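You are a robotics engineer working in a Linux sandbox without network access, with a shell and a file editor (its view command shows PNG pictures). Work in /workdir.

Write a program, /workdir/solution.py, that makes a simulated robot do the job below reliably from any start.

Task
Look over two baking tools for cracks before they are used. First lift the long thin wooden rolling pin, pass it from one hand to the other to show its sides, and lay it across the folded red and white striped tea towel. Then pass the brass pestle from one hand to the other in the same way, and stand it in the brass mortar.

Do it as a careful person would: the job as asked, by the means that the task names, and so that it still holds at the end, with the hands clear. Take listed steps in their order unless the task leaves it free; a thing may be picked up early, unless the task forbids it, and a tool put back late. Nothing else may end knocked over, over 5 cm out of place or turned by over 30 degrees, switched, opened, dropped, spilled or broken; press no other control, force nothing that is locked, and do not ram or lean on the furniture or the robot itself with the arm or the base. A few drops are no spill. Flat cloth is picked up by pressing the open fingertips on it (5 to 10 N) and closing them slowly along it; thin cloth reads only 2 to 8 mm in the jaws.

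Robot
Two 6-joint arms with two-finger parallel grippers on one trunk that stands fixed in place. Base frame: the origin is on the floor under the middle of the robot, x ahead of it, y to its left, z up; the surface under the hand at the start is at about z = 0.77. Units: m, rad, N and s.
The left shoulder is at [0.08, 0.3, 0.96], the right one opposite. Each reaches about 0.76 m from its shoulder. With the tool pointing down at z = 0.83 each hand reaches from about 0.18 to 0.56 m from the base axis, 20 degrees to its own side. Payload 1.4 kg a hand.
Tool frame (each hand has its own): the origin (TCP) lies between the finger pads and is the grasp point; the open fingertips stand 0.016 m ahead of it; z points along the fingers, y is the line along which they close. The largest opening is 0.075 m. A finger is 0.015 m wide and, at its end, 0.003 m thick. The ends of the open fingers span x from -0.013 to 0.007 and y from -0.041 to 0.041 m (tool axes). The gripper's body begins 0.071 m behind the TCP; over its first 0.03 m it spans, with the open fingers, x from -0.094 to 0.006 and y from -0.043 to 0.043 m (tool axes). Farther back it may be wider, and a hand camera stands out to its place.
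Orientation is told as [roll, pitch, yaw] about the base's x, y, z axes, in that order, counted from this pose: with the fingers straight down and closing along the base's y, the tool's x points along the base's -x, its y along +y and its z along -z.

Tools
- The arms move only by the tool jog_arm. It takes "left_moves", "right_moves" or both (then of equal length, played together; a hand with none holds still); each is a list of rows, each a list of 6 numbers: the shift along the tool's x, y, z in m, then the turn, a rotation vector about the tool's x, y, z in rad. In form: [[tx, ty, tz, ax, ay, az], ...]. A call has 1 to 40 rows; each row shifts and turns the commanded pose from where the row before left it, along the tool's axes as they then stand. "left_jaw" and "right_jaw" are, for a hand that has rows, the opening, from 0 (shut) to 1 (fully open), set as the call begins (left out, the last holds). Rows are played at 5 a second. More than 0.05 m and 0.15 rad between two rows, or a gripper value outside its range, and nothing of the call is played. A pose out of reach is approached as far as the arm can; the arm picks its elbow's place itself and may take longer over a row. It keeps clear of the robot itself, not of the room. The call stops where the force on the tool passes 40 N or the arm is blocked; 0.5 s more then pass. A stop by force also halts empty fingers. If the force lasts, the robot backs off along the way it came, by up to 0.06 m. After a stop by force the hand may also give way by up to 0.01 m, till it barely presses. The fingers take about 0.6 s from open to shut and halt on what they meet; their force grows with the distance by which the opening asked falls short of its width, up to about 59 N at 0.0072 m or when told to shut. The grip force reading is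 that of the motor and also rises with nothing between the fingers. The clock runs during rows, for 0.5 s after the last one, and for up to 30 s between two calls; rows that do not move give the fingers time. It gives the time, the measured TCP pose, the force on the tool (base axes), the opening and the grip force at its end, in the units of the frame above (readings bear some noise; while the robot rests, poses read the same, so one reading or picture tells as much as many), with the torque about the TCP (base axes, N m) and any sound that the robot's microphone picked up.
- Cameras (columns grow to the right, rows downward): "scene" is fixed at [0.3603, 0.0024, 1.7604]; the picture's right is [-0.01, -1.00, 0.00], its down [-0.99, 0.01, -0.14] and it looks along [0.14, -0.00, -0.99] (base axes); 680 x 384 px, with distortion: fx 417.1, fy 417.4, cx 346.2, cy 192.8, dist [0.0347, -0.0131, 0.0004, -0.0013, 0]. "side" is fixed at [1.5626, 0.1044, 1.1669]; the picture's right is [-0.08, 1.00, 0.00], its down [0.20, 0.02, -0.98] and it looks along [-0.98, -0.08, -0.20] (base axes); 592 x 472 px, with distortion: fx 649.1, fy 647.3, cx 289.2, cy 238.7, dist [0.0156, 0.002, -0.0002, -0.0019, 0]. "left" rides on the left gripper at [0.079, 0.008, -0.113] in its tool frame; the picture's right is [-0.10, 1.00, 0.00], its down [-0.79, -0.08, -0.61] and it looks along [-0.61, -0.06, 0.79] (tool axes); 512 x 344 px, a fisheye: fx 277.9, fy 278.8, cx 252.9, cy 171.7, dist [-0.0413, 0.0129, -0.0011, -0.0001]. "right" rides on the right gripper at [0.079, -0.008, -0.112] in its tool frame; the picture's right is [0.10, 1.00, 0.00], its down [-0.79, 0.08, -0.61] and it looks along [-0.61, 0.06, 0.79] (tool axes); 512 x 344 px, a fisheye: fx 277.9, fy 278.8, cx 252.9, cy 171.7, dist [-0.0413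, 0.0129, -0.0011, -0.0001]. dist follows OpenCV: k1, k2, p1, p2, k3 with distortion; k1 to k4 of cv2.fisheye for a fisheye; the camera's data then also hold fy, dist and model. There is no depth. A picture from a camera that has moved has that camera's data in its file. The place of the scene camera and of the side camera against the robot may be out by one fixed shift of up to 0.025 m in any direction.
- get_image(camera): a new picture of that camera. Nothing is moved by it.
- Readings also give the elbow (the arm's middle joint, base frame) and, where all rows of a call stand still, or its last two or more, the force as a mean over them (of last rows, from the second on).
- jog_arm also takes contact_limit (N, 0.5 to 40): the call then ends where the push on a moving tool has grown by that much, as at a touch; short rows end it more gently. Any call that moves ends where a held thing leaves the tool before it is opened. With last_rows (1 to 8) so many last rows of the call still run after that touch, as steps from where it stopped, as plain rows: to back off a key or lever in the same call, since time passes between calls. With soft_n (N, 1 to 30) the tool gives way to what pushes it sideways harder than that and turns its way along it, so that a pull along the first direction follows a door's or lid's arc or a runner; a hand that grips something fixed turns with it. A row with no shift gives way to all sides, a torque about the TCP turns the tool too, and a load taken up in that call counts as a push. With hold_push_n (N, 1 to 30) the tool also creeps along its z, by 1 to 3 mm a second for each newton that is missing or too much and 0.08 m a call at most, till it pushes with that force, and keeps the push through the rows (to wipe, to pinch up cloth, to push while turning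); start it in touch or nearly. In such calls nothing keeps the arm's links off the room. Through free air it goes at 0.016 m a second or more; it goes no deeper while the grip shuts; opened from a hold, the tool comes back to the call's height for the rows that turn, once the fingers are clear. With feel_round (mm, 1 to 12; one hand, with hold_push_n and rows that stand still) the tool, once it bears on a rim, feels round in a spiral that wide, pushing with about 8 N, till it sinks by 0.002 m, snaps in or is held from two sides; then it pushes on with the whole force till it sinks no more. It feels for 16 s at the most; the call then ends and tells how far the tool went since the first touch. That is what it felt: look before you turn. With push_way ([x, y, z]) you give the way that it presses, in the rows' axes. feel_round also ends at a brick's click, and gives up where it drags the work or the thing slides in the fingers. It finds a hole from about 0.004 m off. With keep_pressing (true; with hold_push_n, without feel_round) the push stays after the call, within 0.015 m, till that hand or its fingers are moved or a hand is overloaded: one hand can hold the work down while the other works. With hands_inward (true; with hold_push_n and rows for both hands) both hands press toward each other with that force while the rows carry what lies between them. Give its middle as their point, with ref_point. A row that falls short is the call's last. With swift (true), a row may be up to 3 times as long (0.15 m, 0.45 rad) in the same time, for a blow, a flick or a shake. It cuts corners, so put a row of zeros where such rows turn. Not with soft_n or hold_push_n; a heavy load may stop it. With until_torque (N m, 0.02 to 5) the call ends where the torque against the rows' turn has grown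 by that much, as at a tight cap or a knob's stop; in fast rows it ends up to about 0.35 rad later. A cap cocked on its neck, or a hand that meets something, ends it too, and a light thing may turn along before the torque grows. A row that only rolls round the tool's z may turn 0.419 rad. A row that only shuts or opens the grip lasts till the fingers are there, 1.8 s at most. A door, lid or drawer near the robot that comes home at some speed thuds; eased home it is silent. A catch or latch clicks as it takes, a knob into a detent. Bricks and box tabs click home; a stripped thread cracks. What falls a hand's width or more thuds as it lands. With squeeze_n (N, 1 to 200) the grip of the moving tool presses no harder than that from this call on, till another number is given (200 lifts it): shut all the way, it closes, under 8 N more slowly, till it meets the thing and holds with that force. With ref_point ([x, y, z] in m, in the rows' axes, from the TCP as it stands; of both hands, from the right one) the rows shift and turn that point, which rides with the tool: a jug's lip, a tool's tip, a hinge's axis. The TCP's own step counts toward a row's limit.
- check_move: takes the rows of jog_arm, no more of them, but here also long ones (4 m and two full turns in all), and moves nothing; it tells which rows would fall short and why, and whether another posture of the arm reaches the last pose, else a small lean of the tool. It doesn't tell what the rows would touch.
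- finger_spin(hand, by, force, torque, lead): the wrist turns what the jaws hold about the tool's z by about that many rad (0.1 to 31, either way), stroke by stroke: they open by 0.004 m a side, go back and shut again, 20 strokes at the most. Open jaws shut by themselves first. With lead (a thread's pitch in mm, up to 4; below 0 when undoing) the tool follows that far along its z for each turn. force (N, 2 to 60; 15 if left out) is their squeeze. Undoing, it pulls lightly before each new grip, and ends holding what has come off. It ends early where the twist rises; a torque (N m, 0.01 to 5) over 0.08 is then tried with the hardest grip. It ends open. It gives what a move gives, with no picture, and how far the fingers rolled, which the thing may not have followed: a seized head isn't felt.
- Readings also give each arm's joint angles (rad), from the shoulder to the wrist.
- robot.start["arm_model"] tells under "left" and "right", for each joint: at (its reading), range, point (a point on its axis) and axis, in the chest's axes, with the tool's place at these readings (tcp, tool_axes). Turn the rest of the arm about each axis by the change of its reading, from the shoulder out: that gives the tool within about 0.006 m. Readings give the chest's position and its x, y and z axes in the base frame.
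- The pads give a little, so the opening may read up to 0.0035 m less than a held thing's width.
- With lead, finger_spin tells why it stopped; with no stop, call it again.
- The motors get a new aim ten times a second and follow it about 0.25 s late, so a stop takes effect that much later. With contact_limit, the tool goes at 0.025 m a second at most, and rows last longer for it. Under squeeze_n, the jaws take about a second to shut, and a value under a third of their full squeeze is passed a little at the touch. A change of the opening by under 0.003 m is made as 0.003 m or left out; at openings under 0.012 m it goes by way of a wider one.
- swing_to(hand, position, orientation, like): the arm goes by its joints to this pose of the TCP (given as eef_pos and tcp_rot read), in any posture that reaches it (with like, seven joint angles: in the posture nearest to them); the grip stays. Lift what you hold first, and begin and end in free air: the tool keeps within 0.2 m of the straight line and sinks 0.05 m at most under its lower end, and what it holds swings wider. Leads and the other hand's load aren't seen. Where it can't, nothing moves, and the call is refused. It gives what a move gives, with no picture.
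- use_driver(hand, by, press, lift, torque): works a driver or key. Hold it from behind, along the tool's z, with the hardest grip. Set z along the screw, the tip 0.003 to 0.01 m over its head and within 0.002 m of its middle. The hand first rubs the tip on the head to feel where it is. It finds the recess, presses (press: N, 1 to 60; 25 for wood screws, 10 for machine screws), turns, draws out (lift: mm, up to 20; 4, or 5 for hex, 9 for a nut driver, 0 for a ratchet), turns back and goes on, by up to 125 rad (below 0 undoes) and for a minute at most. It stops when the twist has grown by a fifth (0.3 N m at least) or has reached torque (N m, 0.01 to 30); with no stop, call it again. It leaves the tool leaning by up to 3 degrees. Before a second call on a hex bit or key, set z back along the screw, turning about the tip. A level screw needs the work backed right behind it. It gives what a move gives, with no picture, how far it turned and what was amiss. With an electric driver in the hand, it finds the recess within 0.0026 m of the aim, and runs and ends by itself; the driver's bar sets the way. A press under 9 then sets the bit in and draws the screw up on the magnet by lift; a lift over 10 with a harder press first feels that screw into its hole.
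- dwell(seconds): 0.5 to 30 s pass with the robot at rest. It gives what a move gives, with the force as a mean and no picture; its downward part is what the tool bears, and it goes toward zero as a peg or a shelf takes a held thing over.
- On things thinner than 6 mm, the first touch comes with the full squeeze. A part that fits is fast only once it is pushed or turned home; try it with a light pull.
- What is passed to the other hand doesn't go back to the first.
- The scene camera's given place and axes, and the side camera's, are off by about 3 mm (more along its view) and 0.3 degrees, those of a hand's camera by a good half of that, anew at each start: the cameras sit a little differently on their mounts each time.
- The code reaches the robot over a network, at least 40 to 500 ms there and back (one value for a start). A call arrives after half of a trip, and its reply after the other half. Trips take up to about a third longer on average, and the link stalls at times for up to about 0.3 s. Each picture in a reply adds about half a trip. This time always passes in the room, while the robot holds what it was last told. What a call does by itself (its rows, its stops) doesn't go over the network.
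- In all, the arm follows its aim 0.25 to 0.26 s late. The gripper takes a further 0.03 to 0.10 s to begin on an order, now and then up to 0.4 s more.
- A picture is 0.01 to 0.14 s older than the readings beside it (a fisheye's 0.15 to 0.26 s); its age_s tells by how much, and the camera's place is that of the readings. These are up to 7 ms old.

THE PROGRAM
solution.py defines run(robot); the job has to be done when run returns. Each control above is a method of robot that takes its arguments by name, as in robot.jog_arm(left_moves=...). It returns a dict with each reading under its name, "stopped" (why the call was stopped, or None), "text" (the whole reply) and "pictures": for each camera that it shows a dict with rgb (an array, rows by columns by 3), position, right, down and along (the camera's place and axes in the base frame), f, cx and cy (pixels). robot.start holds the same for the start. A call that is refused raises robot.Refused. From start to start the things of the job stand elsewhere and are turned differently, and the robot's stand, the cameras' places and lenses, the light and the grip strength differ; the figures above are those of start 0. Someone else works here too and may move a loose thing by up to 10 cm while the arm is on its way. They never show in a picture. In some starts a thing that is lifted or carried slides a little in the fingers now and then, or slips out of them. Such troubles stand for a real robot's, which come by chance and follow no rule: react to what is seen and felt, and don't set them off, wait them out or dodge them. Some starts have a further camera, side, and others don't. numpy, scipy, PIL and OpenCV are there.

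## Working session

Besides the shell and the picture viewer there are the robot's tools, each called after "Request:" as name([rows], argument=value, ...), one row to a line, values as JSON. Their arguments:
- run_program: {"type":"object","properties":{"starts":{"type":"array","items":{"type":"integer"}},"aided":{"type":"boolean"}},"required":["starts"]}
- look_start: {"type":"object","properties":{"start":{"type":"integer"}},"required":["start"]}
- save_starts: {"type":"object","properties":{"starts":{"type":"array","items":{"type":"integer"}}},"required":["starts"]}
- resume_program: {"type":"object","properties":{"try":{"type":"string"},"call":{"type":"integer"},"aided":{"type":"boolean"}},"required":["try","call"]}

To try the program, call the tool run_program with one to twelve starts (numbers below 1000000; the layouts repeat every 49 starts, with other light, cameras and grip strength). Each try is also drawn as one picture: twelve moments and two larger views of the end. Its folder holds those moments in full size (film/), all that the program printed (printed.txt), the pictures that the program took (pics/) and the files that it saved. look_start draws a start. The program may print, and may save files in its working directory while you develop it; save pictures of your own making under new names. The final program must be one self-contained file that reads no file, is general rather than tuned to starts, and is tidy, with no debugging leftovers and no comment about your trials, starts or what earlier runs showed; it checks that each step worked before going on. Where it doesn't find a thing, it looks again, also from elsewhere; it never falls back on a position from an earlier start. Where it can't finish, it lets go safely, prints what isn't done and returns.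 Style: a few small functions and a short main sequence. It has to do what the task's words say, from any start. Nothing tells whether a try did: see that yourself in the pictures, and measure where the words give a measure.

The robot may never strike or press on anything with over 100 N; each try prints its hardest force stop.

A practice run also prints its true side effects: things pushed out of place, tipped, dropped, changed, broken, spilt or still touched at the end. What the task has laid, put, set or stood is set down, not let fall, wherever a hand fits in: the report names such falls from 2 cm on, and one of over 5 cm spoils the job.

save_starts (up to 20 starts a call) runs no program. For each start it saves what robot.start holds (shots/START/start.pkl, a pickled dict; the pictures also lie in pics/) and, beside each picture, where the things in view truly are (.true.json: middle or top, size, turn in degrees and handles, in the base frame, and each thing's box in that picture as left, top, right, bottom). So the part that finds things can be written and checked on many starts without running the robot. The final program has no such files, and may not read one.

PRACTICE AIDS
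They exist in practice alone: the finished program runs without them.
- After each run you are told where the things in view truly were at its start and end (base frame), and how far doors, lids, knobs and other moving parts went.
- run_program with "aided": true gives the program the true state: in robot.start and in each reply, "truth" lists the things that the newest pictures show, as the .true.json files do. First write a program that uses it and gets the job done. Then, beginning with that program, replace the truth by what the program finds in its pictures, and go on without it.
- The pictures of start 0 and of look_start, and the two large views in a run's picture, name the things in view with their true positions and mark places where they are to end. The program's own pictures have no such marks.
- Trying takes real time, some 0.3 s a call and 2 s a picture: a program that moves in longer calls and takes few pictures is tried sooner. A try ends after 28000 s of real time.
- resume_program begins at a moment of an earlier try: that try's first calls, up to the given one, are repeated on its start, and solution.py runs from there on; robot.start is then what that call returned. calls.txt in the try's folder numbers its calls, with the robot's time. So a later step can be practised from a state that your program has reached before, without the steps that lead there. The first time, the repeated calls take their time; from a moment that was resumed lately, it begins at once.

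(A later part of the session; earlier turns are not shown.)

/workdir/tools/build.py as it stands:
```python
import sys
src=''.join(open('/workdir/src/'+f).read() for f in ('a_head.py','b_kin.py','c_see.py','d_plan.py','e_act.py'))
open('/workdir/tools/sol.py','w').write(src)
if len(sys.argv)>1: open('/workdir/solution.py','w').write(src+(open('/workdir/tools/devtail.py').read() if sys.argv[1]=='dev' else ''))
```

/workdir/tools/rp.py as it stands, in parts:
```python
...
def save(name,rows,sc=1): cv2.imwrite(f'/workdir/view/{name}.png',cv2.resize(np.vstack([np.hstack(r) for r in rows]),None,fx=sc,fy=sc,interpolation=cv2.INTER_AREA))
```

```bash
cd /workdir && ls runs/030_start30016/ runs/030_start30016/pics | head -90; ls runs/030_start30016/film; sed -n 700,1223p solution.py
```

```text
runs/030_start30016/:
calls.txt
film
film.png
pics
printed.txt
solution.py

runs/030_start30016/pics:
000_left.json
000_left.png
000_right.json
000_right.png
000_scene.json
000_scene.png
000_side.json
000_side.png
007_left.json
007_left.png
008_right.json
008_right.png
009_scene.json
009_scene.png
012_left.json
012_left.png
013_scene.json
013_scene.png
024_left.json
024_left.png
025_right.json
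025_right.png
026_scene.json
026_scene.png
029_left.json
029_left.png
030_scene.json
030_scene.png
044_left.json
044_left.png
045_right.json
045_right.png
046_scene.json
046_scene.png
049_left.json
049_left.png
050_scene.json
050_scene.png
060_left.json
060_left.png
061_right.json
061_right.png
062_scene.json
062_scene.png
075_right.json
075_right.png
076_left.json
076_left.png
077_scene.json
077_scene.png
081_left.json
081_left.png
082_scene.json
082_scene.png
088_left.json
088_left.png
089_right.json
089_right.png
090_scene.json
090_scene.png
093_left.json
093_left.png
094_scene.json
094_scene.png
105_left.json
105_left.png
106_right.json
106_right.png
107_scene.json
107_scene.png
118_right.json
118_right.png
119_left.json
119_left.png
120_scene.json
120_scene.png
125_left.json
125_left.png
126_scene.json
126_scene.png
132_left.json
00_0s.png
01_23s.png
02_45s.png
03_61s.png
04_84s.png
05_106s.png
06_128s.png
07_165s.png
08_191s.png
09_217s.png
10_248s.png
11_278s.png
    if load:
        grip = [np.broadcast_to(part, fits.shape + (3,))[fits] for part in load[1]]
        rod = rod_balls(load[0], carried(grip, arm.tool(joints[fits])))
        room = np.concatenate([room, apart(rod, balls[:, :links])], 1)
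        balls = np.concatenate([balls, rod], 1)
    if partner is not None:
        berth = 0.03 * (np.arange(balls.shape[1]) < ARM_BALLS)
        room = np.minimum(room, apart(balls, partner if partner.ndim == 2 else partner[fits]) - berth)
    room = np.minimum(room, table.room(balls))
    cost[fits] = ((np.maximum(1 - room / 0.04, 0) ** 3).sum(1) + 12 * ramp(room[:, :links].min(1), 0.025, -0.005) ** 2
                  + 2 * ramp(room.min(1), 0.0, -0.005) ** 2 + BLOCKED * (room.min(1) < -0.005)
                  + 8 * (ramp(slack[fits], MARGINS, 0) ** 3).sum(1))
    return cost


def cheapest(trial, bounds, count=2500, rounds=5):
    """Evolve parameters within their bounds to the least cost. trial(*parameters) gives the costs
    and further arrays; those of the best are returned."""
    random, (low, high) = np.random.default_rng(0), np.array(bounds, float).T
    x = np.vstack([(low + high) / 2, random.uniform(low, high, (3 * count, len(low)))])
    for size in 0.12 * 0.55 ** np.arange(rounds):
        elite = x[np.argsort(trial(*x.T)[0])[:max(count // 80, 5)]]
        young = random.choice(elite, count // 3) + random.normal(size=(count // 3, len(low))) * size * (high - low)
        x = np.vstack([elite, young.clip(low, high)])
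    results = trial(*x.T)
    return [result[np.argmin(results[0])] for result in results]


def travel_cost(arm, joints):
    return 0.4 * np.nan_to_num(length(joints - arm.joints))


def plan_way(table, arm, joints, gap, load, distance):
    """The joints at the far end of the freest straight way out from `joints`."""
    place, axes = arm.tool(joints)

    def trial(*direction):
        way = unit(vector(*direction))
        path = arm.reach(place + way[:, None] * np.linspace(0, distance, 9)[1:, None], axes)
        cost = strain(table, arm, path, gap, load, arm.other.body())
        return np.minimum(cost, 100 + cost / 100).mean(1) + 4 * (way @ axes[:, 1]) ** 2 - way @ (UP - axes[:, 2]), path[:, -1]

    cost, end = cheapest(trial, [(-1, 1)] * 3, 150, 4)
    if not np.isfinite(cost):
        raise NoWay(f"the {arm.hand} hand has no straight way there")
    return end


def plan_route(table, arm, goal):
    """A joint path to the goal, bent where it has to be, and with room for the load to sag."""
    t = np.linspace(0, 1, 26)[:, None]

    def trial(*bends):
        first, second = vector(*bends[:6])[:, None], vector(*bends[6:])[:, None]
        path = arm.joints + t * (goal - arm.joints) + np.sin(np.pi * t) * first + np.sin(2 * np.pi * t) * second
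        cost = strain(table, arm, path[:, 1:-1], arm.gap, arm.load, arm.other.body()).sum(1)
        if arm.load:
            tool = arm.tool(path[:, 1:-1])
            rod = rod_balls(arm.load[0], carried(arm.load[1], tool))
            rod[..., 2] = np.maximum(rod[..., 2] - 0.7 * length(rod[..., :3] - tool[0][..., None, :]), TABLE + 0.05)
            cost += ramp(table.room(rod).min(2), 0.02, -0.02).sum(1)
        return cost + 6 * (length(first) + 2 * length(second))[:, 0], cost, path

    _, cost, path = trial(*np.zeros((12, 1)))
    if cost[0] < (BLOCKED if abs(goal - arm.joints).max() < NEARBY else 4):
        return path[0]
    _, cost, path = cheapest(trial, [(-0.6, 0.6)] * 6 + [(-0.2, 0.2)] * 6, 100)
    if cost > BLOCKED:
        raise NoWay(f"the {arm.hand} arm has no free way")
    return path


def plan_take(table, arm, shape, stations, leans, ways):
    """Cost and joints of the best grasp on a lying rod, with the fingertips down beside it."""
    pose = table.poses[shape]

    def trial(station, lean, way, tilt):
        toward = tilt[:, None] * np.cross(UP, pose[1]) - UP
        place, axes = holding(grip_at(station, lean, way), pose, toward)
        depth = (placed(FINGERTIPS, place, axes)[..., 2].min(1) - pose[0][2] + shape.height) / axes[:, 2, 2]
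        joints = arm.reach(place - depth[:, None] * axes[..., 2], axes)
        return (strain(table, arm, joints, OPENING) + travel_cost(arm, joints) + (tilt / 0.08) ** 2 + ((lean - np.mean(leans)) / 0.4) ** 2
                + ((station - np.mean(stations)) / np.ptp(stations) * 12) ** 2), joints

    return cheapest(trial, [stations, leans, ways, (-0.3, 0.3)])


def plan_put(table, arm, shape, rest, bounds, grip=None):
    """Cost, joints and grip to set a rod down. rest(*parameters) gives its pose, the way to point
    the fingers and a cost; without a grip, the best one is sought too, near the fingertips if
    the arm is short."""
    def trial(station, lean, way, ahead, *parameters):
        held = grip or grip_at(station, lean, way, ahead)
        pose, toward, cost = rest(*parameters)
        joints = arm.reach(*holding(held, pose, toward))
        cost = cost + strain(table, arm, joints, OPENING, (shape, held)) + travel_cost(arm, joints)
        if grip is None:
            cost += (((station - np.mean(stations)) / np.ptp(stations) * 3) ** 2 + 250 * ahead
                     + ((np.sign(way) * lean - np.mean(leans)) / 0.15) ** 2)
        return cost, joints, *np.broadcast_arrays(*held, joints[:, :3])[:2]

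    stations, leans, ways = PUTTING_GRIPS[shape]
    cost, joints, *held = cheapest(trial, [stations, leans, ways, (0, 0.008 * (shape is PESTLE))] + bounds)
    return cost, joints, held


def lying_at(table, arm, shape, centre, play, steepest=0.0):
    """Ways to lay a rod down within `play` of `centre`, well away from the other things; the
    pestle such that the arm can take it again for standing up. If it cannot be held level, one
    end may be set down first."""
    def rest(x, y, heading, tilt, steep):
        rise = steepest * (ramp(steep, 0.5, 1) - ramp(-steep, 0.5, 1))
        axis = np.sqrt(1 - rise ** 2)[:, None] * level(heading) + rise[:, None] * UP
        middle = centre + vector(x, y, shape.height + abs(rise) * shape.s[-1])
        cost = (6 * (x * x + y * y) / play ** 2 + (tilt / 0.15) ** 2 + 200 * abs(rise)
                + 50 * ramp(table.at(table.edge, middle), 0.07, 0.0))
        if shape is PESTLE:
            lying = centre + vector(x, y, shape.height + 0.006), level(heading)
            retake = arm.reach(*holding(grip_at(*np.mean(PUTTING_GRIPS[shape], 1)), lying, -UP))
            cost = cost + np.minimum(strain(table, arm, retake, OPENING), 80)
        for other in {MORTAR, PESTLE} & set(table.poses) - {shape}:
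            gap = table.distance(other, rod_balls(shape, (middle, axis))[..., :3]).min(1)
            cost = cost + 8 * ramp(gap, 0.14, 0.0) ** 2
        return (middle, axis), tilt[:, None] * np.cross(UP, axis) - UP, cost

    return rest, [(-play, play), (-play, play), (-4, 4), (-0.5, 0.5), (-1, 1)]


def standing_in(table, arm):
    """Ways to stand the pestle in the mortar; off centre or leaning only where reach demands it."""
    floor = np.r_[table.poses[MORTAR][0][:2], MORTAR_FLOOR]
    inward = unit((arm.root - floor) * [1, 1, 0])

    def rest(offset, tilt, heading):
        axis = unit(UP + np.maximum(tilt, 0)[:, None] * inward)
        middle = floor + offset[:, None] * inward + PESTLE.s[-1] * axis
        return (middle, axis), level(heading), (offset / 0.006) ** 2 + 150 * np.maximum(tilt, 0)

    return rest, [(0, 0.019), (-0.4, 0.3), (-2, 2)]


def plan_goal(table, arm, shape, grip=None):
    if shape is PESTLE:
        return plan_put(table, arm, shape, *standing_in(table, arm), grip)
    return plan_put(table, arm, shape, *lying_at(table, arm, shape, np.r_[table.poses[TOWEL][0][:2], TOWEL_TOP], 0.025), grip)


def plan_meeting(table, giver, grip):
    """Joints of the giver and the taker at which the taker gets this grip, low over the table."""
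    taker, (shape, given) = giver.other, giver.load

    def trial(x, y, z, heading, slope, giver_roll, taker_roll):
        pose = vector(x, y, z), unit(level(heading) + np.tan(slope)[:, None] * UP)
        around = frame(pose[1], UP)
        tools = [holding(held, pose, apply(around, vector(0.0, np.sin(roll), np.cos(roll))))
                 for held, roll in ((given, giver_roll), (grip, taker_roll))]
        giving, taking = giver.reach(*tools[0]), taker.reach(*tools[1])
        waiting = taker.reach(tools[1][0] - 0.07 * tools[1][1][..., 2], tools[1][1])
        fits = np.all([((q > LIMITS[0]) & (q < LIMITS[1])).all(1) for q in (giving, taking, waiting)], 0)
        cost, mine = np.full(len(x), np.inf), giver.balls(giving[fits], OPENING)
        cost[fits] = (strain(table, giver, giving[fits], giver.gap, giver.load)
                      + strain(table, taker, taking[fits], OPENING, (shape, grip), mine)
                      + strain(table, taker, waiting[fits], OPENING, None, mine))
        cost += (travel_cost(giver, giving) + travel_cost(taker, taking) + ((z - 0.9) / 0.04) ** 2
                 + table.hazard(pose[0]) + 2 * np.cos(giver_roll - taker_roll) ** 4)
        return cost, giving, taking

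    cost, giving, taking = cheapest(trial, [(0.35, 0.65), (-0.2, 0.2), (0.88, 1.05), (-4, 4), (-0.6, 1.2),
                                            (-2.2, 2.2), (-2.2, 2.2)], 4000, 6)
    if cost > BLOCKED:
        raise NoWay(f"the hands cannot meet at the {shape.name}")
    return giving, taking


def plan_watch(table, arm, point, along):
    """Joints from which the hand camera sees a point between the fingers, best along a given line."""
    gaze = unit(UP - 0.5 * AHEAD)

    def trial(distance, heading, slope):
        look = unit(level(heading) - slope[:, None] * UP)
        axes = frame(look, -UP) @ frame(gaze, AHEAD).T
        joints = arm.reach(point - distance[:, None] * look - axes @ CAMERA, axes)
        return (3 * strain(table, arm, joints, JAWS, None, arm.other.body() + [0, 0, 0, 0.04]) + travel_cost(arm, joints)
                + ((distance - 0.38) / 0.05) ** 2 + ((slope - 0.55) / 0.3) ** 2 - 4 * abs(level(heading) @ along)), joints

    cost, joints = cheapest(trial, [(0.3, 0.6), (-2, 2), (0.3, 1.2)], 600)
    return joints if cost < BLOCKED else arm.joints


# Stations, leans and ways of the grips with which a rod is first lifted, and last set down. A rod
# that is held off its balance has to lie nearly square in the pads, or it swings.
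LIFTING_GRIPS = {PIN: [(-0.17, 0.17), (-0.4, 0.8), (-1, 1)], PESTLE: [(-0.05, 0.018), (-0.2, 1.1), (-1, 1)]}
PUTTING_GRIPS = {PIN: [(0.085, 0.14), (-0.35, 0.55), (-1, 1)], PESTLE: [(0.028, 0.042), (-0.3, 0.1), (1, 1)]}


# ---------------------------------------------------------------- moving and looking

PARKED = np.array([0.495, -0.179, 2.024, 1.057, 0.368, 0.973])
FRICTION = np.array([0.004, 0.01, 0.012, 0.006, 0.005, 0.004])
STILL = [0.0] * 6


class Work:
    """The robot, with what is known of its arms and the table."""

    def __init__(self, robot):
        self.robot, self.table, self.receivers = robot, Table(), {}
        self.arms = left, right = Arm("left", robot.start), Arm("right", robot.start)
        left.other, right.other = right, left
        self.lattice = find_lattice(View(robot.start["pictures"]["scene"]))
        for arm in self.arms:
            self.view(arm.hand, robot.start)

    def holder(self):
        return next((arm for arm in self.arms if arm.load), None)

    def call(self, **arguments):
        """Jog the arms, and see that they were not stopped and still hold their load."""
        try:
            reply = self.robot.jog_arm(**arguments)
        except self.robot.Refused as refusal:
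            raise Trouble(refusal)
        trouble = reply["stopped"]
        for arm in self.arms:
            arm.read(reply)
            if arm.load and (arm.gap < 0.008 or f"({arm.hand} hand): the held thing left" in reply["text"]):
                trouble, arm.load = f"the {arm.load[0].name} slipped out of the {arm.hand} hand", None
            if reply["stopped"] or (arm.hand + "_moves" in arguments and "as far as the arm can" in reply["text"]):
                arm.aim = arm.joints + 0.6 * arm.sag(arm.joints)
        if trouble:
            raise Trouble(trouble)

    def jog(self, arm, path, speed=1.0, gap=None):
        """Command the arm along a joint path, easing in and out."""
        def rows_along(joints):
            places, axes = arm.as_read(joints)
            return np.c_[apply(back(axes[:-1]), np.diff(places, axis=0)), twist(back(axes[:-1]) @ axes[1:])]

        path = np.vstack([arm.aim, np.clip(path, *LIMITS)])
        rows = rows_along(path)
        steps = np.max([length(rows[:, :3]) / 0.04, length(rows[:, 3:]) / 0.12, abs(np.diff(path, axis=0)).max(1) / 0.13], 0)
        marks = np.r_[0, np.cumsum(steps + 1e-6)] / speed
        count = np.arange(int(marks[-1]) + 4)
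        pace = np.minimum(np.minimum((count + 1) / 2, (count[::-1] + 1) / 5), 1)
        times = np.r_[0, np.cumsum(pace)] / pace.sum() * marks[-1]
        rows = rows_along(vector(*[np.interp(times, marks, column) for column in path.T])).tolist() + [STILL]
        arm.aim, jaw = path[-1], {} if gap is None else {arm.hand + "_jaw": gap / JAWS}
        for first in range(0, len(rows), 40):
            self.call(**{arm.hand + "_moves": rows[first:first + 40]}, **jaw)

    def follow(self, arm, path, speed=1.0, gap=None):
        """Follow a joint path, aiming ahead by the joints' friction and the sag under the load."""
        lead = FRICTION * np.tanh(np.gradient(path, axis=0) * len(path) / 0.03)
        self.jog(arm, path + lead + arm.sag(path), speed * (0.75 if arm.load else 1), gap)

    def travel(self, arm, goal, gap=None):
        if abs(goal - arm.joints).max() > 0.03 or gap:
            self.follow(arm, plan_route(self.table, arm, goal), gap=gap)

    def park(self, arm):
        self.travel(arm, PARKED * [arm.side, 1, 1, 1, arm.side, arm.side], JAWS)

    def slide(self, arm, goal, tolerance=0.004, speed=0.5):
        """Take the tool straight to where the joints `goal` have it, and make up what it lags."""
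        (start, begin), (end, finish) = arm.tool(), arm.tool(goal)
        if length(end - start) > 0.015 or length(twist(finish @ begin.T)) > 0.06:
            t = np.linspace(0, 1, 9)[:, None]
            path = arm.reach(start + t * (end - start), spin(t * twist(finish @ begin.T)) @ begin)
            self.follow(arm, np.where(np.isfinite(path), path, arm.joints + t * (goal - arm.joints)), speed)
        for _ in range(3):
            lag = length(end - arm.tool()[0])
            if lag < tolerance and length(twist(finish @ arm.tool()[1].T)) < 6 * tolerance:
                return
            self.jog(arm, arm.aim + (goal - arm.joints) * 0.015 / max(lag, 0.015), speed)
        if length(end - arm.tool()[0]) > 0.008 + 2 * tolerance:
            raise Trouble(f"the {arm.hand} hand is held up")

    def jaws(self, arm, gap):
        self.call(**{arm.hand + "_moves": [STILL] * 5, arm.hand + "_jaw": gap / JAWS})

    def withdraw(self, arm, distance=0.09):
        self.slide(arm, plan_way(self.table, arm, arm.joints, arm.gap, arm.load, distance), 0.025)

    def view(self, camera, reply=None):
        """A picture from its true place, with the arms masked; a hand's also corrects its arm."""
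        view = View((reply or self.robot.get_image(camera=camera))["pictures"][camera])
        for arm in self.arms:
            if arm.hand == camera:
                (read, read_axes), (place, axes) = arm.as_read(arm.joints), arm.tool()
                view.carry(read, place - read, axes @ read_axes.T)
                fix = self.lattice and register(view, self.lattice, place, arm.play)
                view.anchored, arm.play = bool(fix), np.clip(arm.play * (0.5 if fix else 1.3), 0.005, 0.015)
                if fix:
                    shift, turn, covariance = fix
                    view.carry(place, shift, turn)
                    arm.learn(place + shift, turn @ axes, covariance)
        view.hidden |= view.covered(np.vstack([arm.balls(arm.joints, arm.gap) for arm in self.arms]) + [0, 0, 0, 0.003])
        return view

    def look(self, *arms):
        """Views from above and from these hands, as far as their places are sure."""
        return [view for view in map(self.view, [arm.hand for arm in arms] + ["scene"]) if view.anchored][::-1]

    def find(self, views, shapes):
        """Find these things anew; returns those that are not to be seen."""
        poses, missing = self.table.poses, []
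        for view in views:
            view.backdrop = self.table.backdrop(view)
        for shape in shapes:
            pose = locate(shape, views, poses, poses.get(shape), self.table.edge > -0.02)
            if pose is None:
                missing.append(shape)
            else:
                poses[shape] = pose
        return missing

    def make_room(self):
        """Draw each hand back from whatever it is close to, and park the empty ones."""
        for arm in sorted(self.arms, key=lambda arm: arm.load is not None):
            if not arm.load and arm.gap < OPENING - 0.005:
                self.jaws(arm, OPENING)
            if min(self.table.room(arm.body()).min(), apart(arm.body(), arm.other.body()).min()) < 0.02:
                self.withdraw(arm, 0.07)
            if not arm.load:
                self.park(arm)

    def survey(self):
        """Find the things and each hand's true place, if need be from further places, and chart
        the table. With a load in hand, only its place has to be found."""
        self.make_room()
        self.lattice = self.lattice or find_lattice(self.view("scene"))
        if not self.lattice:
            raise Trouble("the tablecloth is not to be seen")
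        views, holder = self.look(*self.arms), self.holder()
        if not holder:
            self.table.chart_top(views, self.lattice)
        missing = self.find(views, [PLACES[holder.load[0]]] if holder else [TOWEL, MORTAR, PIN, PESTLE])
        for ahead, aside in ((0.65, 0.05), (0.45, 0.0), (0.6, 0.3)):
            for arm in self.arms:
                if (missing or not arm.fixes) and arm is not holder:
                    self.travel(arm, plan_watch(self.table, arm, np.array([ahead, aside * arm.side, TABLE]), AHEAD))
                    missing = self.find(self.look(arm), missing)
                    self.park(arm)
        if holder:
            check_grip(self, holder, views)
        if missing:
            raise NoWay(f"the {missing[0].name} is not to be seen")
        if not holder:
            self.table.chart_clutter(views[0].place)


# ---------------------------------------------------------------- the steps

def check_grip(work, arm, views):
    """See how the rod really lies in the fingers."""
    shape, before = arm.load
    arm.load = shape, find_held(shape, before, arm.tool(), views, work.table.poses) or before


def check_place(work, shape, views):
    """See that a resting thing is still in its place; returns how far it is off."""
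    poses, before = work.table.poses, work.table.poses[shape]
    if work.find(views, [shape]) or length(poses[shape][0] - before[0]) > 0.025:
        raise Trouble(f"the {shape.name} is no longer where it was")
    return length(poses[shape][0] - before[0])


def approach(work, arm, plan, look):
    """Wait short of the planned joints and look, until the plan holds; returns its joints."""
    moved = np.inf
    for _ in range(5):
        cost, goal = plan()[:2]
        if cost > BLOCKED:
            raise NoWay(f"the place is out of the {arm.hand} hand's reach")
        short = plan_way(work.table, arm, goal, arm.gap if arm.load else OPENING, arm.load, 0.09)
        if moved < 0.015 and abs(short - arm.joints).max() < NEARBY:
            work.slide(arm, short, 0.008)
            return goal
        work.travel(arm, short, None if arm.load else OPENING)
        moved = look()
    raise Trouble("the things keep moving")


def clasp(work, arm, shape, pose):
    work.jaws(arm, 0.0)
    if not 0.012 < arm.gap < 0.034:
        work.jaws(arm, OPENING)
        raise Trouble(f"the {arm.hand} hand missed the {shape.name}")
    arm.load = shape, between_pads(in_hand(pose, arm.tool()))


def choose_grasp(work, shape):
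    """The arm and the grips for lifting a rod. One that has been passed stays with its receiver."""
    table, rest, receiver = work.table, work.table.without(shape), work.receivers.get(shape)
    for grips in ([PUTTING_GRIPS[shape]] if shape is PESTLE else []) + [LIFTING_GRIPS[shape]]:
        if receiver and plan_take(table, receiver, shape, *grips)[0] + plan_goal(rest, receiver, shape)[0] < BLOCKED:
            return receiver, grips
    work.receivers.pop(shape, None)
    return min(work.arms, key=lambda arm: plan_take(table, arm, shape, *grips)[0] + plan_goal(rest, arm.other, shape)[0]), grips


def lift(work, shape):
    arm, grips = choose_grasp(work, shape)
    goal = approach(work, arm, lambda: plan_take(work.table, arm, shape, *grips),
                    lambda: check_place(work, shape, work.look(arm)))
    work.slide(arm, goal, 0.0025)
    clasp(work, arm, shape, work.table.poses[shape])
    del work.table.poses[shape]
    work.withdraw(arm, 0.11)


def hand_over(work, giver):
    table, taker, (shape, (middle, axis)) = work.table, giver.other, giver.load
    if shape is PIN and middle @ axis < 0:
        giver.load = shape, (middle, -axis)
    grip = plan_goal(table, taker, shape)[2]
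    giving, taking = plan_meeting(table, giver, grip)
    work.travel(giver, giving)

    def short_by(distance):
        place, axes = holding(grip, carried(giver.load[1], giver.tool()), taker.tool(taking)[1][:, 2])
        joints = taker.reach(place - distance * axes[:, 2], axes)
        if strain(table, taker, joints[None], OPENING, None, giver.body())[0] > BLOCKED:
            raise NoWay(f"the {taker.hand} hand cannot get at the {shape.name}")
        return joints

    work.travel(taker, short_by(0.07), OPENING)
    views = work.look(giver, taker)
    work.find(views, [MORTAR])
    check_grip(work, giver, views)
    work.slide(taker, short_by(0.06), 0.006)
    work.slide(taker, short_by(0.0), 0.003)
    clasp(work, taker, shape, carried(giver.load[1], giver.tool()))
    giver.load, work.receivers[shape] = None, taker
    work.jaws(giver, OPENING)
    work.withdraw(giver, 0.08)
    work.park(giver)


def touch_down(work, arm, goal):
    """Stop just above the goal, then let the arm slacken so that the support takes the weight."""
    place, axes = arm.tool(goal)
    rise = arm.reach(place + 0.005 * UP, axes) - goal
    work.slide(arm, goal + rise, 0.003)
    work.jog(arm, goal - 1.4 * rise, 0.1)


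def release(work, arm):
    shape, grip = arm.load
    work.table.poses[shape], arm.load = carried(grip, arm.tool()), None
    work.jaws(arm, OPENING)
    work.withdraw(arm)


def lay_aside(work, arm):
    """Lay the load on a free part of the table."""
    work.make_room()
    check_grip(work, arm, work.look(*work.arms))
    (shape, grip), table = arm.load, work.table
    centre = np.array([0.5, 0.1 * arm.side, TABLE])
    plan = plan_put(table, arm, shape, *lying_at(table, arm, shape, centre, 0.25, 0.7), grip)
    touch_down(work, arm, approach(work, arm, lambda: plan, lambda: 0.0))
    release(work, arm)


def put(work, arm):
    shape, target, table, watcher = arm.load[0], PLACES[arm.load[0]], work.table, arm.other

    def watch():
        point, before = (table.poses[target][0] + carried(arm.load[1], arm.tool())[0]) / 2, arm.load[1]
        work.travel(watcher, plan_watch(table, watcher, point, arm.tool()[1][:, 1]), JAWS)
        views = work.look(arm, watcher)
        check_grip(work, arm, views)
        shift, (middle, axis) = check_place(work, target, views), arm.load[1]
        if shape is PIN:  # A pin that has sagged in the pads turns level again as the towel takes it.
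            arm.load = shape, (middle + (middle @ axis) * (before[1] - axis), before[1])
        return max(shift, length(arm.load[1][0] - before[0]))

    touch_down(work, arm, approach(work, arm, lambda: plan_goal(table, arm, shape, arm.load[1]), watch))
    check_place(work, target, work.look(watcher))
    release(work, arm)


def undone(work):
    """The tools that have not yet been passed and put in their places."""
    poses = work.table.poses
    placed = {PIN: PIN in poses and TOWEL in poses and on_towel(poses[PIN][0], poses[TOWEL], 0.035),
              PESTLE: PESTLE in poses and poses[PESTLE][1][2] > 0.6}
    return [shape for shape in placed if not (placed[shape] and shape in work.receivers)]


def attempt(step, *arguments):
    try:
        return step(*arguments)
    except (Trouble, ValueError) as trouble:
        print("Trouble:", trouble)


def advance(work):
    """Look round and take the next tool as far as it will go; returns whether all is done."""
    try:
        work.survey()
        if not work.holder():
            if not undone(work):
                return True
            lift(work, undone(work)[0])
        if work.holder() is not work.receivers.get(work.holder().load[0]):
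            hand_over(work, work.holder())
        put(work, work.holder())
    except NoWay as trouble:
        print("Trouble:", trouble)
        if work.holder():
            lay_aside(work, work.holder())


def run(robot):
    work = Work(robot)
    if any(attempt(advance, work) for _ in range(12)):
        return
    if work.holder():
        attempt(lay_aside, work, work.holder())
    attempt(work.survey)
    for shape in undone(work):
        print(f"Not done: the {shape.name} has not been passed over and put in its place.")
```

```bash
cd /workdir && export OMP_NUM_THREADS=1 && python - <<'E'
from PIL import Image
d='runs/030_start30016/pics/'
ims=[Image.open(d+n).convert('RGB') for n in ['013_scene.png','026_scene.png','046_scene.png','012_left.png','029_left.png','049_left.png']]
W=Image.new('RGB',(680*2,384+344*1+384),(0,0,0))
W.paste(ims[0],(0,0));W.paste(ims[1],(680,0));W.paste(ims[2],(0,384));W.paste(ims[3],(680,384));W.paste(ims[4],(0,768));W.paste(ims[5],(680,768))
W.save('view/out.png')
E
cat tools/devtail.py | head -120
```

```text
# ================================================================ development only
import pickle as _pk, time as _tm, traceback as _tb
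np.set_printoptions(precision=1, suppress=True, linewidth=200)
_N = {PIN: 'thin rolling pin', PESTLE: 'brass pestle', MORTAR: 'brass mortar', TOWEL: 'folded tea towel'}
_S = dict(log=[], n=0, truth={}, ref=None, t=0.0, work=None, out=[])


def _say(*a):
    _S['out'].append(f"[{_S['n']:3d} {_S['t']:5.1f}] " + ' '.join(str(x) for x in a))


class _Proxy:
    def __init__(s, robot):
        s.robot, s.start, s.Refused = robot, robot.start, robot.Refused
        s.note(robot.start)
        _S['log'].append(dict(kind='start', reply=robot.start))

    def note(s, r):
        _S['t'] = r.get('time', _S['t'])
        t = r.get('truth') or []
        for x in (t['things'] if isinstance(t, dict) else t):
            _S['truth'][x['name']] = x

    def jog_arm(s, **k):
        r = s.robot.jog_arm(**k); _S['n'] += 1; s.note(r); w = _S['work']
        _S['log'].append(dict(kind='jog', n=_S['n'], args=k, reply={a: b for a, b in r.items() if a != 'pictures'},
                              aim=[a.aim for a in w.arms], err=[a.error.copy() for a in w.arms],
                              load=[a.load and (a.load[0].name, a.load[1]) for a in w.arms]))
        if r['stopped'] or 'as far' in r['text'] or 'sound' in r['text'].lower() or 'thud' in r['text']:
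            _say('!!', r['text'].split('time:')[0][:300].replace('\n', ' '), r.get('sound'))
        return r

    def get_image(s, **k):
        r = s.robot.get_image(**k); _S['n'] += 1; s.note(r); w = _S['work']
        _S['log'].append(dict(kind='pic', n=_S['n'], args=k, reply=r, err=[a.error.copy() for a in w.arms],
                              joints=[a.joints.copy() for a in w.arms], gap=[a.gap for a in w.arms],
                              load=[a.load and (a.load[0].name, a.load[1]) for a in w.arms],
                              poses={a.name: b for a, b in w.table.poses.items()}))
        return r


def _cmp(shape, pose):
    t = _S['truth'].get(_N[shape])
    o = f"{shape.name[:3]}{(pose[0] * 1000).round().astype(int)}"
    if shape is not MORTAR:
        o += f"h{np.degrees(np.arctan2(pose[1][1], pose[1][0])):.0f} s{np.degrees(np.arcsin(pose[1][2].clip(-1, 1))):.1f}"
    if t is None:
        return o
    if _S['ref'] is None and shape is MORTAR:
        _S['ref'] = (pose[0] - t['centre']) * [1, 1, 0]
    return o + f" err{(pose[0] - t['centre'] - (0 if _S['ref'] is None else _S['ref'])) * 1000} tilt{t['tilt']}"


def _wrap(owner, name, after):
    f = getattr(owner, name) if owner else globals()[name]

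    def g(*a, **k):
        r = f(*a, **k); o = after(r, *a, **k)
        if o: _say(name, o)
        return r
    setattr(owner, name, g) if owner else globals().__setitem__(name, g)


def _grip(g):
    m, a = g; c = m - (m @ a) * a
    return f"st{-(m @ a) * 1000:.0f} ln{np.degrees(np.arctan2(a[2] * -np.sign(a[0]), abs(a[0]))):.1f} w{-np.sign(a[0]):.0f} off{c * 1000}"


def _held(r, w, arm, *a):
    return f"{arm.hand} gap{arm.gap * 1000:.1f} {_grip(arm.load[1])} " + _cmp(arm.load[0], carried(arm.load[1], arm.tool())) if arm.load else None


def _force(arm):
    return np.array([x for x in _S['log'] if x['kind'] == 'jog'][-1]['reply'][arm.hand + '_force'])


_wrap(Work, 'find', lambda r, w, v, shapes: ' | '.join(_cmp(s, w.table.poses[s]) if s in w.table.poses else 'NO ' + s.name for s in sorted(shapes, key=lambda s: s is not MORTAR)))
_wrap(None, 'register', lambda r, *a: 'none' if r is None else f"{r[0] * 1000}{np.degrees(twist(r[1]))}")
_wrap(None, 'check_grip', _held)
_wrap(None, 'clasp', _held)
_wrap(None, 'fit', lambda r, shape, pose, spread, views, *a: f"{shape.name[:3]} m{r[1]:.2f}" if r[1] < 0.85 or len(a) > 1 else None)
_wrap(None, 'check_place', lambda r, w, shape, v: f"{r * 1000:.1f} " + _cmp(shape, w.table.poses[shape]))
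_wrap(Work, 'slide', lambda r, w, arm, goal, *a: f"{arm.hand} miss{(arm.tool()[0] - arm.tool(goal)[0]) * 1000}{np.degrees(twist(arm.tool()[1] @ arm.tool(goal)[1].T))} F{_force(arm)}")
_wrap(None, 'touch_down', lambda r, w, arm, goal: f"miss{(arm.tool()[0] - arm.tool(goal)[0]) * 1000} F{_force(arm)} " + _held(r, w, arm))
_wrap(None, 'plan_route', lambda r, t, arm, goal: f"{arm.hand} to{(arm.tool(goal)[0] * 1000).round()} worst{strain(t, arm, r[1:-1], arm.gap, arm.load, arm.other.body()).max():.1f}")
_wrap(None, 'plan_take', lambda r, t, arm, shape, *a: f"{arm.hand} {r[0]:.1f}")
_wrap(None, 'plan_goal', lambda r, t, arm, shape, *a: f"{arm.hand} {r[0]:.1f} {_grip(r[2])}")
_init, _print = Work.__init__, print


def _work_init(w, robot):
    _S['work'] = w; _init(w, robot)


def print(*a):
    _say(*a); _print(f"[{_S['n']}]", *a)


Work.__init__, _run = _work_init, run


def run(robot):
    t0 = _tm.process_time()
    try:
        _run(_Proxy(robot))
    except Exception:
        print(_tb.format_exc())
    finally:
        _print('calls', _S['n'], 'time', _S['t'], 'cpu', round(_tm.process_time() - t0))
        open('dev.txt', 'w').write('\n'.join(_S['out']) + '\n')
        _pk.dump(_S['log'], open('log.pkl', 'wb'))
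```

View /workdir/view/out.png

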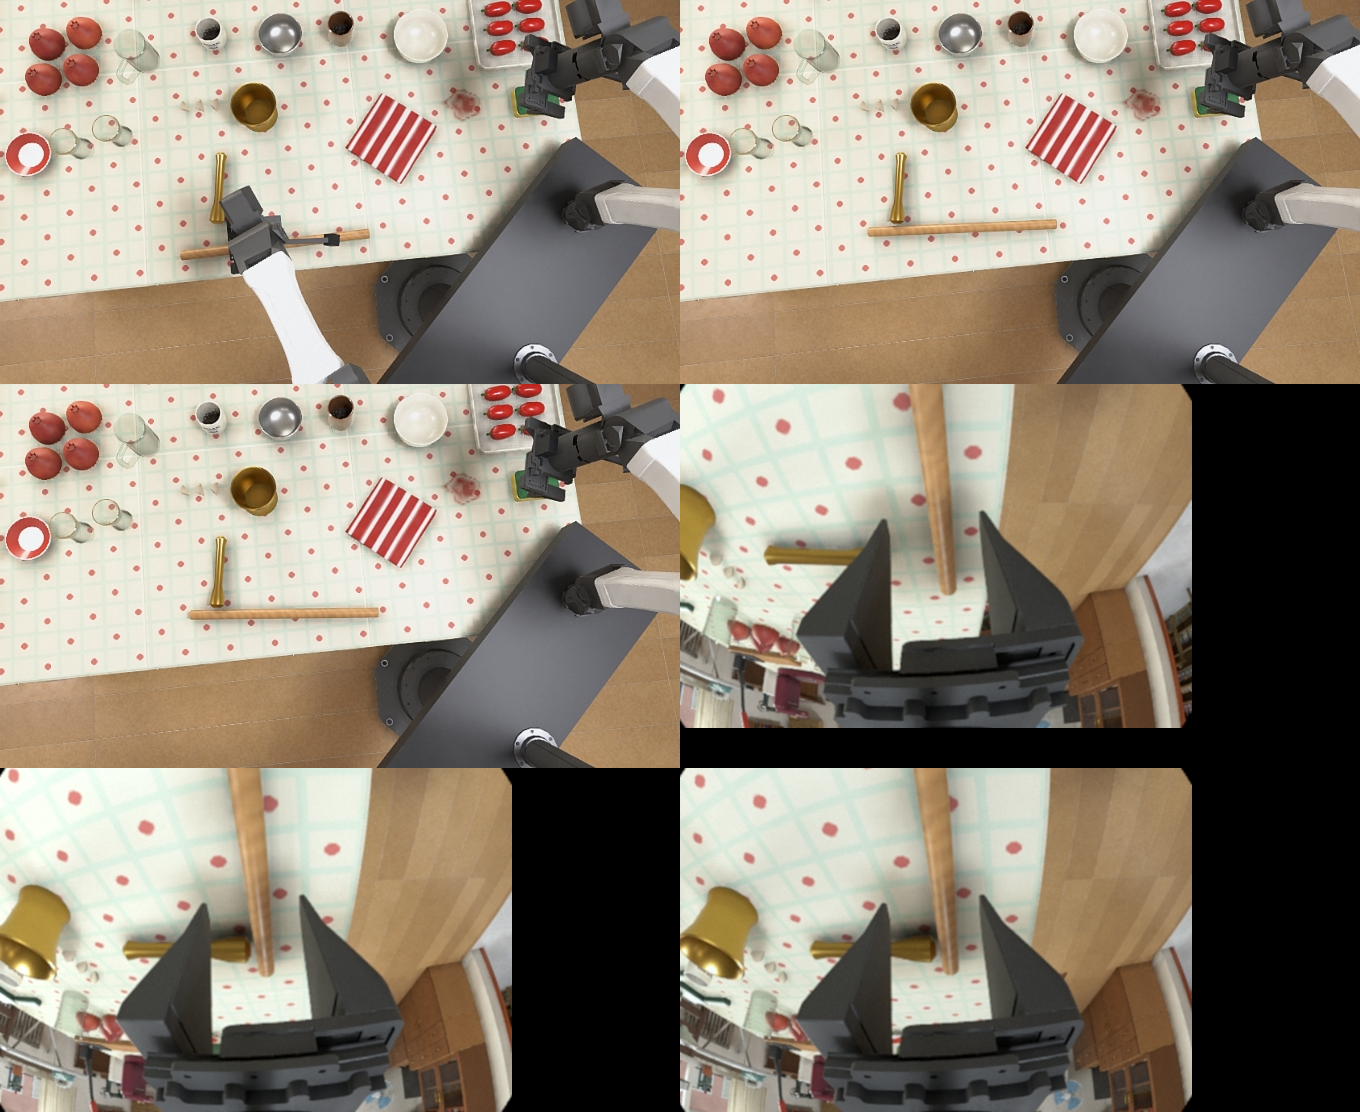

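```bash
cd /workdir && export OMP_NUM_THREADS=1 && python tools/build.py dev
```

```text
(no output)
```

Request:
run_program(starts=[30014,30016], aided=true)

```text
start 30014: the program ran to its end; ended at 208 s after 81 calls; force stops 0; side effects: none; picture: runs/031_start30014/film.png
truly, at the start (base frame, m): thin rolling pin middle [0.458, 0.1, 0.781], turned 90.0 degrees; folded tea towel middle [0.605, -0.088, 0.778], turned 112.0 degrees; brass pestle middle [0.551, 0.24, 0.784], turned 90.0 degrees; brass mortar middle [0.701, 0.106, 0.808], turned 82.0 degrees; tea glass middle [0.69, 0.45, 0.813], turned 90.0 degrees; sponge middle [0.68, -0.5, 0.786]; tea glass middle [0.67, 0.54, 0.813], turned 90.0 degrees; garlic clove middle [0.748, 0.311, 0.777], turned -150.0 degrees; garlic clove middle [0.748, 0.276, 0.777], turned -170.0 degrees; garlic clove middle [0.749, 0.242, 0.777], turned 170.0 degrees; red pepper middle [0.814, -0.444, 0.789], turned 95.0 degrees
truly, at the end (base frame, m): thin rolling pin middle [0.605, -0.087, 0.797], turned 14.0 degrees; folded tea towel middle [0.605, -0.088, 0.778], turned 112.0 degrees; brass pestle middle [0.705, 0.106, 0.865], turned -52.0 degrees; brass mortar middle [0.701, 0.106, 0.808], turned 82.0 degrees; side stand middle [1.83, 3.648, 0.36], turned 0.0 degrees; tea glass middle [0.69, 0.45, 0.813], turned 90.0 degrees; tea glass middle [0.67, 0.54, 0.813], turned 90.0 degrees; sponge middle [0.68, -0.5, 0.786]
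calls 81 time 206.1 cpu 52

start 30016: the program ran to its end; ended at 218 s after 85 calls; force stops 0; side effects: none; picture: runs/031_start30016/film.png
truly, at the start (base frame, m): thin rolling pin middle [0.519, 0.15, 0.781], turned 46.0 degrees; folded tea towel middle [0.472, -0.205, 0.778], turned -174.0 degrees; brass pestle middle [0.7, 0.134, 0.784], turned 45.0 degrees; brass mortar middle [0.745, -0.055, 0.808], turned -141.0 degrees; side stand middle [4.015, 1.639, 0.36], turned -45.0 degrees; paste bowl middle [0.566, -0.424, 0.795], turned 45.0 degrees; sponge middle [0.269, -0.481, 0.786]; red pepper middle [0.403, -0.536, 0.789], turned 50.0 degrees; red pepper middle [0.437, -0.57, 0.789], turned 47.0 degrees; red pepper middle [0.349, -0.59, 0.789], turned 44.0 degrees; enamel tray middle [0.41, -0.597, 0.78], turned 45.0 degrees; red pepper middle [0.47, -0.604, 0.789], turned 47.0 degrees; bean pot middle [0.721, -0.325, 0.8], turned 45.0 degrees; red pepper middle [0.385, -0.622, 0.789], turned 44.0 degrees; red pepper middle [0.419, -0.656, 0.789], turned 39.0 degrees; tea spoon middle [0.735, -0.467, 0.772], turned 45.0 degrees
truly, at the end (base frame, m): thin rolling pin middle [0.471, -0.202, 0.797], turned 93.0 degrees; folded tea towel middle [0.472, -0.205, 0.778], turned -174.0 degrees; brass pestle middle [0.745, -0.056, 0.865], turned -45.0 degrees; brass mortar middle [0.745, -0.055, 0.808], turned -141.0 degrees; side stand middle [4.015, 1.639, 0.36], turned -45.0 degrees; sponge middle [0.269, -0.481, 0.786]; red pepper middle [0.403, -0.536, 0.789], turned 50.0 degrees; red pepper middle [0.349, -0.59, 0.789], turned 44.0 degrees; red pepper middle [0.437, -0.57, 0.789], turned 47.0 degrees; enamel tray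 middle [0.41, -0.597, 0.78], turned 45.0 degrees; red pepper middle [0.385, -0.622, 0.789], turned 44.0 degrees; paste bowl middle [0.566, -0.424, 0.795], turned 45.0 degrees; red pepper middle [0.47, -0.604, 0.789], turned 47.0 degrees; red pepper middle [0.419, -0.656, 0.789], turned 39.0 degrees
calls 85 time 216.9 cpu 57
```

```bash
cd /workdir && export OMP_NUM_THREADS=1 && for s in 30014 30016; do grep -v "plan_route\|register" runs/031_start$s/dev.txt | cut -c1-200 | sed -n 1,22p; echo; done; grep -l "slipped" runs/0{1,2,3}*/dev.txt | wc -l; grep -H "slipped" runs/0{15,16,17,18,19,20,21,22,23,24,25,26,27,28,29}*/dev.txt 2>/dev/null | cut -c1-140
```

```text
[  1   3.5] slide left miss[0.2 0.  0.6][ 0.  -0.1  0.2] F[-0.6 -0.1 -2.7]
[  3   9.5] slide right miss[-0.2  0.3 -1.9][ 0.   0.2 -0.1] F[-0.8 -0.1 -1.5]
[  7  12.7] fit pes m-0.78
[  7  12.7] find mor[682 104 809] err[0.  0.  0.7] tilt0 | tea[588 -90 778]h20 s0.0 err[ 1.3 -0.3  0.5] tilt0 | rol[439  99 781]h90 s0.0 err[-0.2  1.   0.1] tilt9 | pes[532 238 784]h-7 s-0.0 err[ 0.2 
[  7  12.7] plan_take left 3.6
[  7  12.7] plan_goal right 15.3 st117 ln-2.9 w-1 off[0. 0. 0.]
[  7  12.7] plan_take right 4.0
[  7  12.7] plan_goal left 23.2 st134 ln14.6 w-1 off[0. 0. 0.]
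[  7  12.7] plan_take left 3.6
[ 10  24.6] find rol[439  99 781]h90 s-0.0 err[0.1 1.  0.1] tilt9
[ 10  24.6] check_place 0.2 rol[439  99 781]h90 s-0.0 err[0.1 1.  0.1] tilt9
[ 10  24.6] plan_take left 3.1
[ 10  24.6] slide left miss[-5.3  3.6 -1.3][-0.8 -2.3  0.4] F[-5.6  2.8 -0.7]
[ 11  30.1] slide left miss[ 1.8 -0.2  1.4][-0.1 -0.4  0.2] F[-5.1  1.8  0.5]
[ 12  32.0] clasp left gap21.0 st2 ln16.9 w-1 off[2.3 0.  7.7] rol[441  99 782]h90 s-0.0 err[1.2 1.  0.9] tilt9
[ 13  35.9] slide left miss[ 0.4  0.  -1.3][0.1 0.2 0.2] F[-1.3 -0.2 -2.7]
[ 13  35.9] plan_goal right 15.3 st117 ln-2.9 w-1 off[0. 0. 0.]
[ 18  48.0] find mor[682 104 809] err[0.1 0.1 0.9] tilt0
[ 18  48.0] fit rol m1.23
[ 18  48.0] fit rol m1.23
[ 18  48.0] check_grip left gap21.0 st-8 ln16.5 w1 off[ 2.1 -0.9  7.2] rol[ 480 -197  886]h-160 s-12.5 err[-0.8 -0.5  0. ] tilt106
[ 19  54.5] slide right miss[-2.4 -1.7 -2.5][-0.2  0.4  0.1] F[ 4.6 -1.2  0.2]

[  1   3.2] slide left miss[ 1.6 -0.4 -2.1][ 0.   0.2 -0.1] F[ 2.   0.  -4.1]
[  3   9.2] slide right miss[ 0.   0.2 -0.6][-0.   0.2  0.1] F[-0.1  0.8 -0.9]
[  7  12.3] fit pes m-0.73
[  7  12.3] find mor[761 -57 809] err[0.  0.  0.5] tilt0 | tea[ 485 -205  778]h5 s0.0 err[-2.9  2.   0.5] tilt0 | rol[532 149 781]h46 s0.0 err[-2.5  0.9  0. ] tilt0 | pes[716 133 784]h-52 s-0.0 err[-0
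[  7  12.3] plan_take left 4.1
[  7  12.3] plan_goal right 14.3 st113 ln6.3 w1 off[0. 0. 0.]
[  7  12.3] plan_take right 5.3
[  7  12.3] plan_goal left 19.7 st131 ln9.2 w-1 off[-0.  0.  0.]
[  7  12.3] plan_take left 4.1
[ 10  25.3] fit rol m0.76
[ 10  25.3] fit rol m0.76
[ 10  25.3] find rol[532 149 781]h46 s0.1 err[-2.4  0.8  0.3] tilt0
[ 10  25.3] check_place 0.3 rol[532 149 781]h46 s0.1 err[-2.4  0.8  0.3] tilt0
[ 10  25.3] plan_take left 3.1
[ 10  25.3] slide left miss[-0.3  1.3 -1.1][-1.2 -1.7  0.4] F[-4.7  2.5  0. ]
[ 13  35.1] slide left miss[-1.7  0.3  1.1][-0.1  0.3 -0.3] F[-6.8  0.4  3.3]
[ 14  37.2] clasp left gap21.0 st-1 ln16.9 w1 off[2.3 0.  7.7] rol[537 145 782]h46 s0.1 err[-5.3  1.8  1. ] tilt2
[ 15  41.3] slide left miss[-0.   1.5 -3.7][-0.   0.4 -0.2] F[ 1.   0.5 -3.6]
[ 15  41.3] plan_goal right 14.3 st113 ln6.3 w1 off[0. 0. 0.]
[ 20  49.9] find mor[761 -57 808] err[-0.1 -0.1  0.2] tilt0
[ 20  49.9] fit rol m0.69
[ 20  49.9] fit rol m0.69

11
runs/018_start61/dev.txt:[ 15  45.0] Trouble: the rolling pin slipped out of the left hand
runs/018_start61/dev.txt:[ 29  81.2] Trouble: the rolling pin slipped out of the left hand
runs/019_start1495/dev.txt:[ 14  34.4] Trouble: the rolling pin slipped out of the left hand
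runs/020_start2000/dev.txt:[ 15  37.9] Trouble: the rolling pin slipped out of the left hand
runs/028_start19998/dev.txt:[ 20  49.0] Trouble: the rolling pin slipped out of the left hand
runs/029_start20096/dev.txt:[ 14  35.1] Trouble: the rolling pin slipped out of the left hand
```

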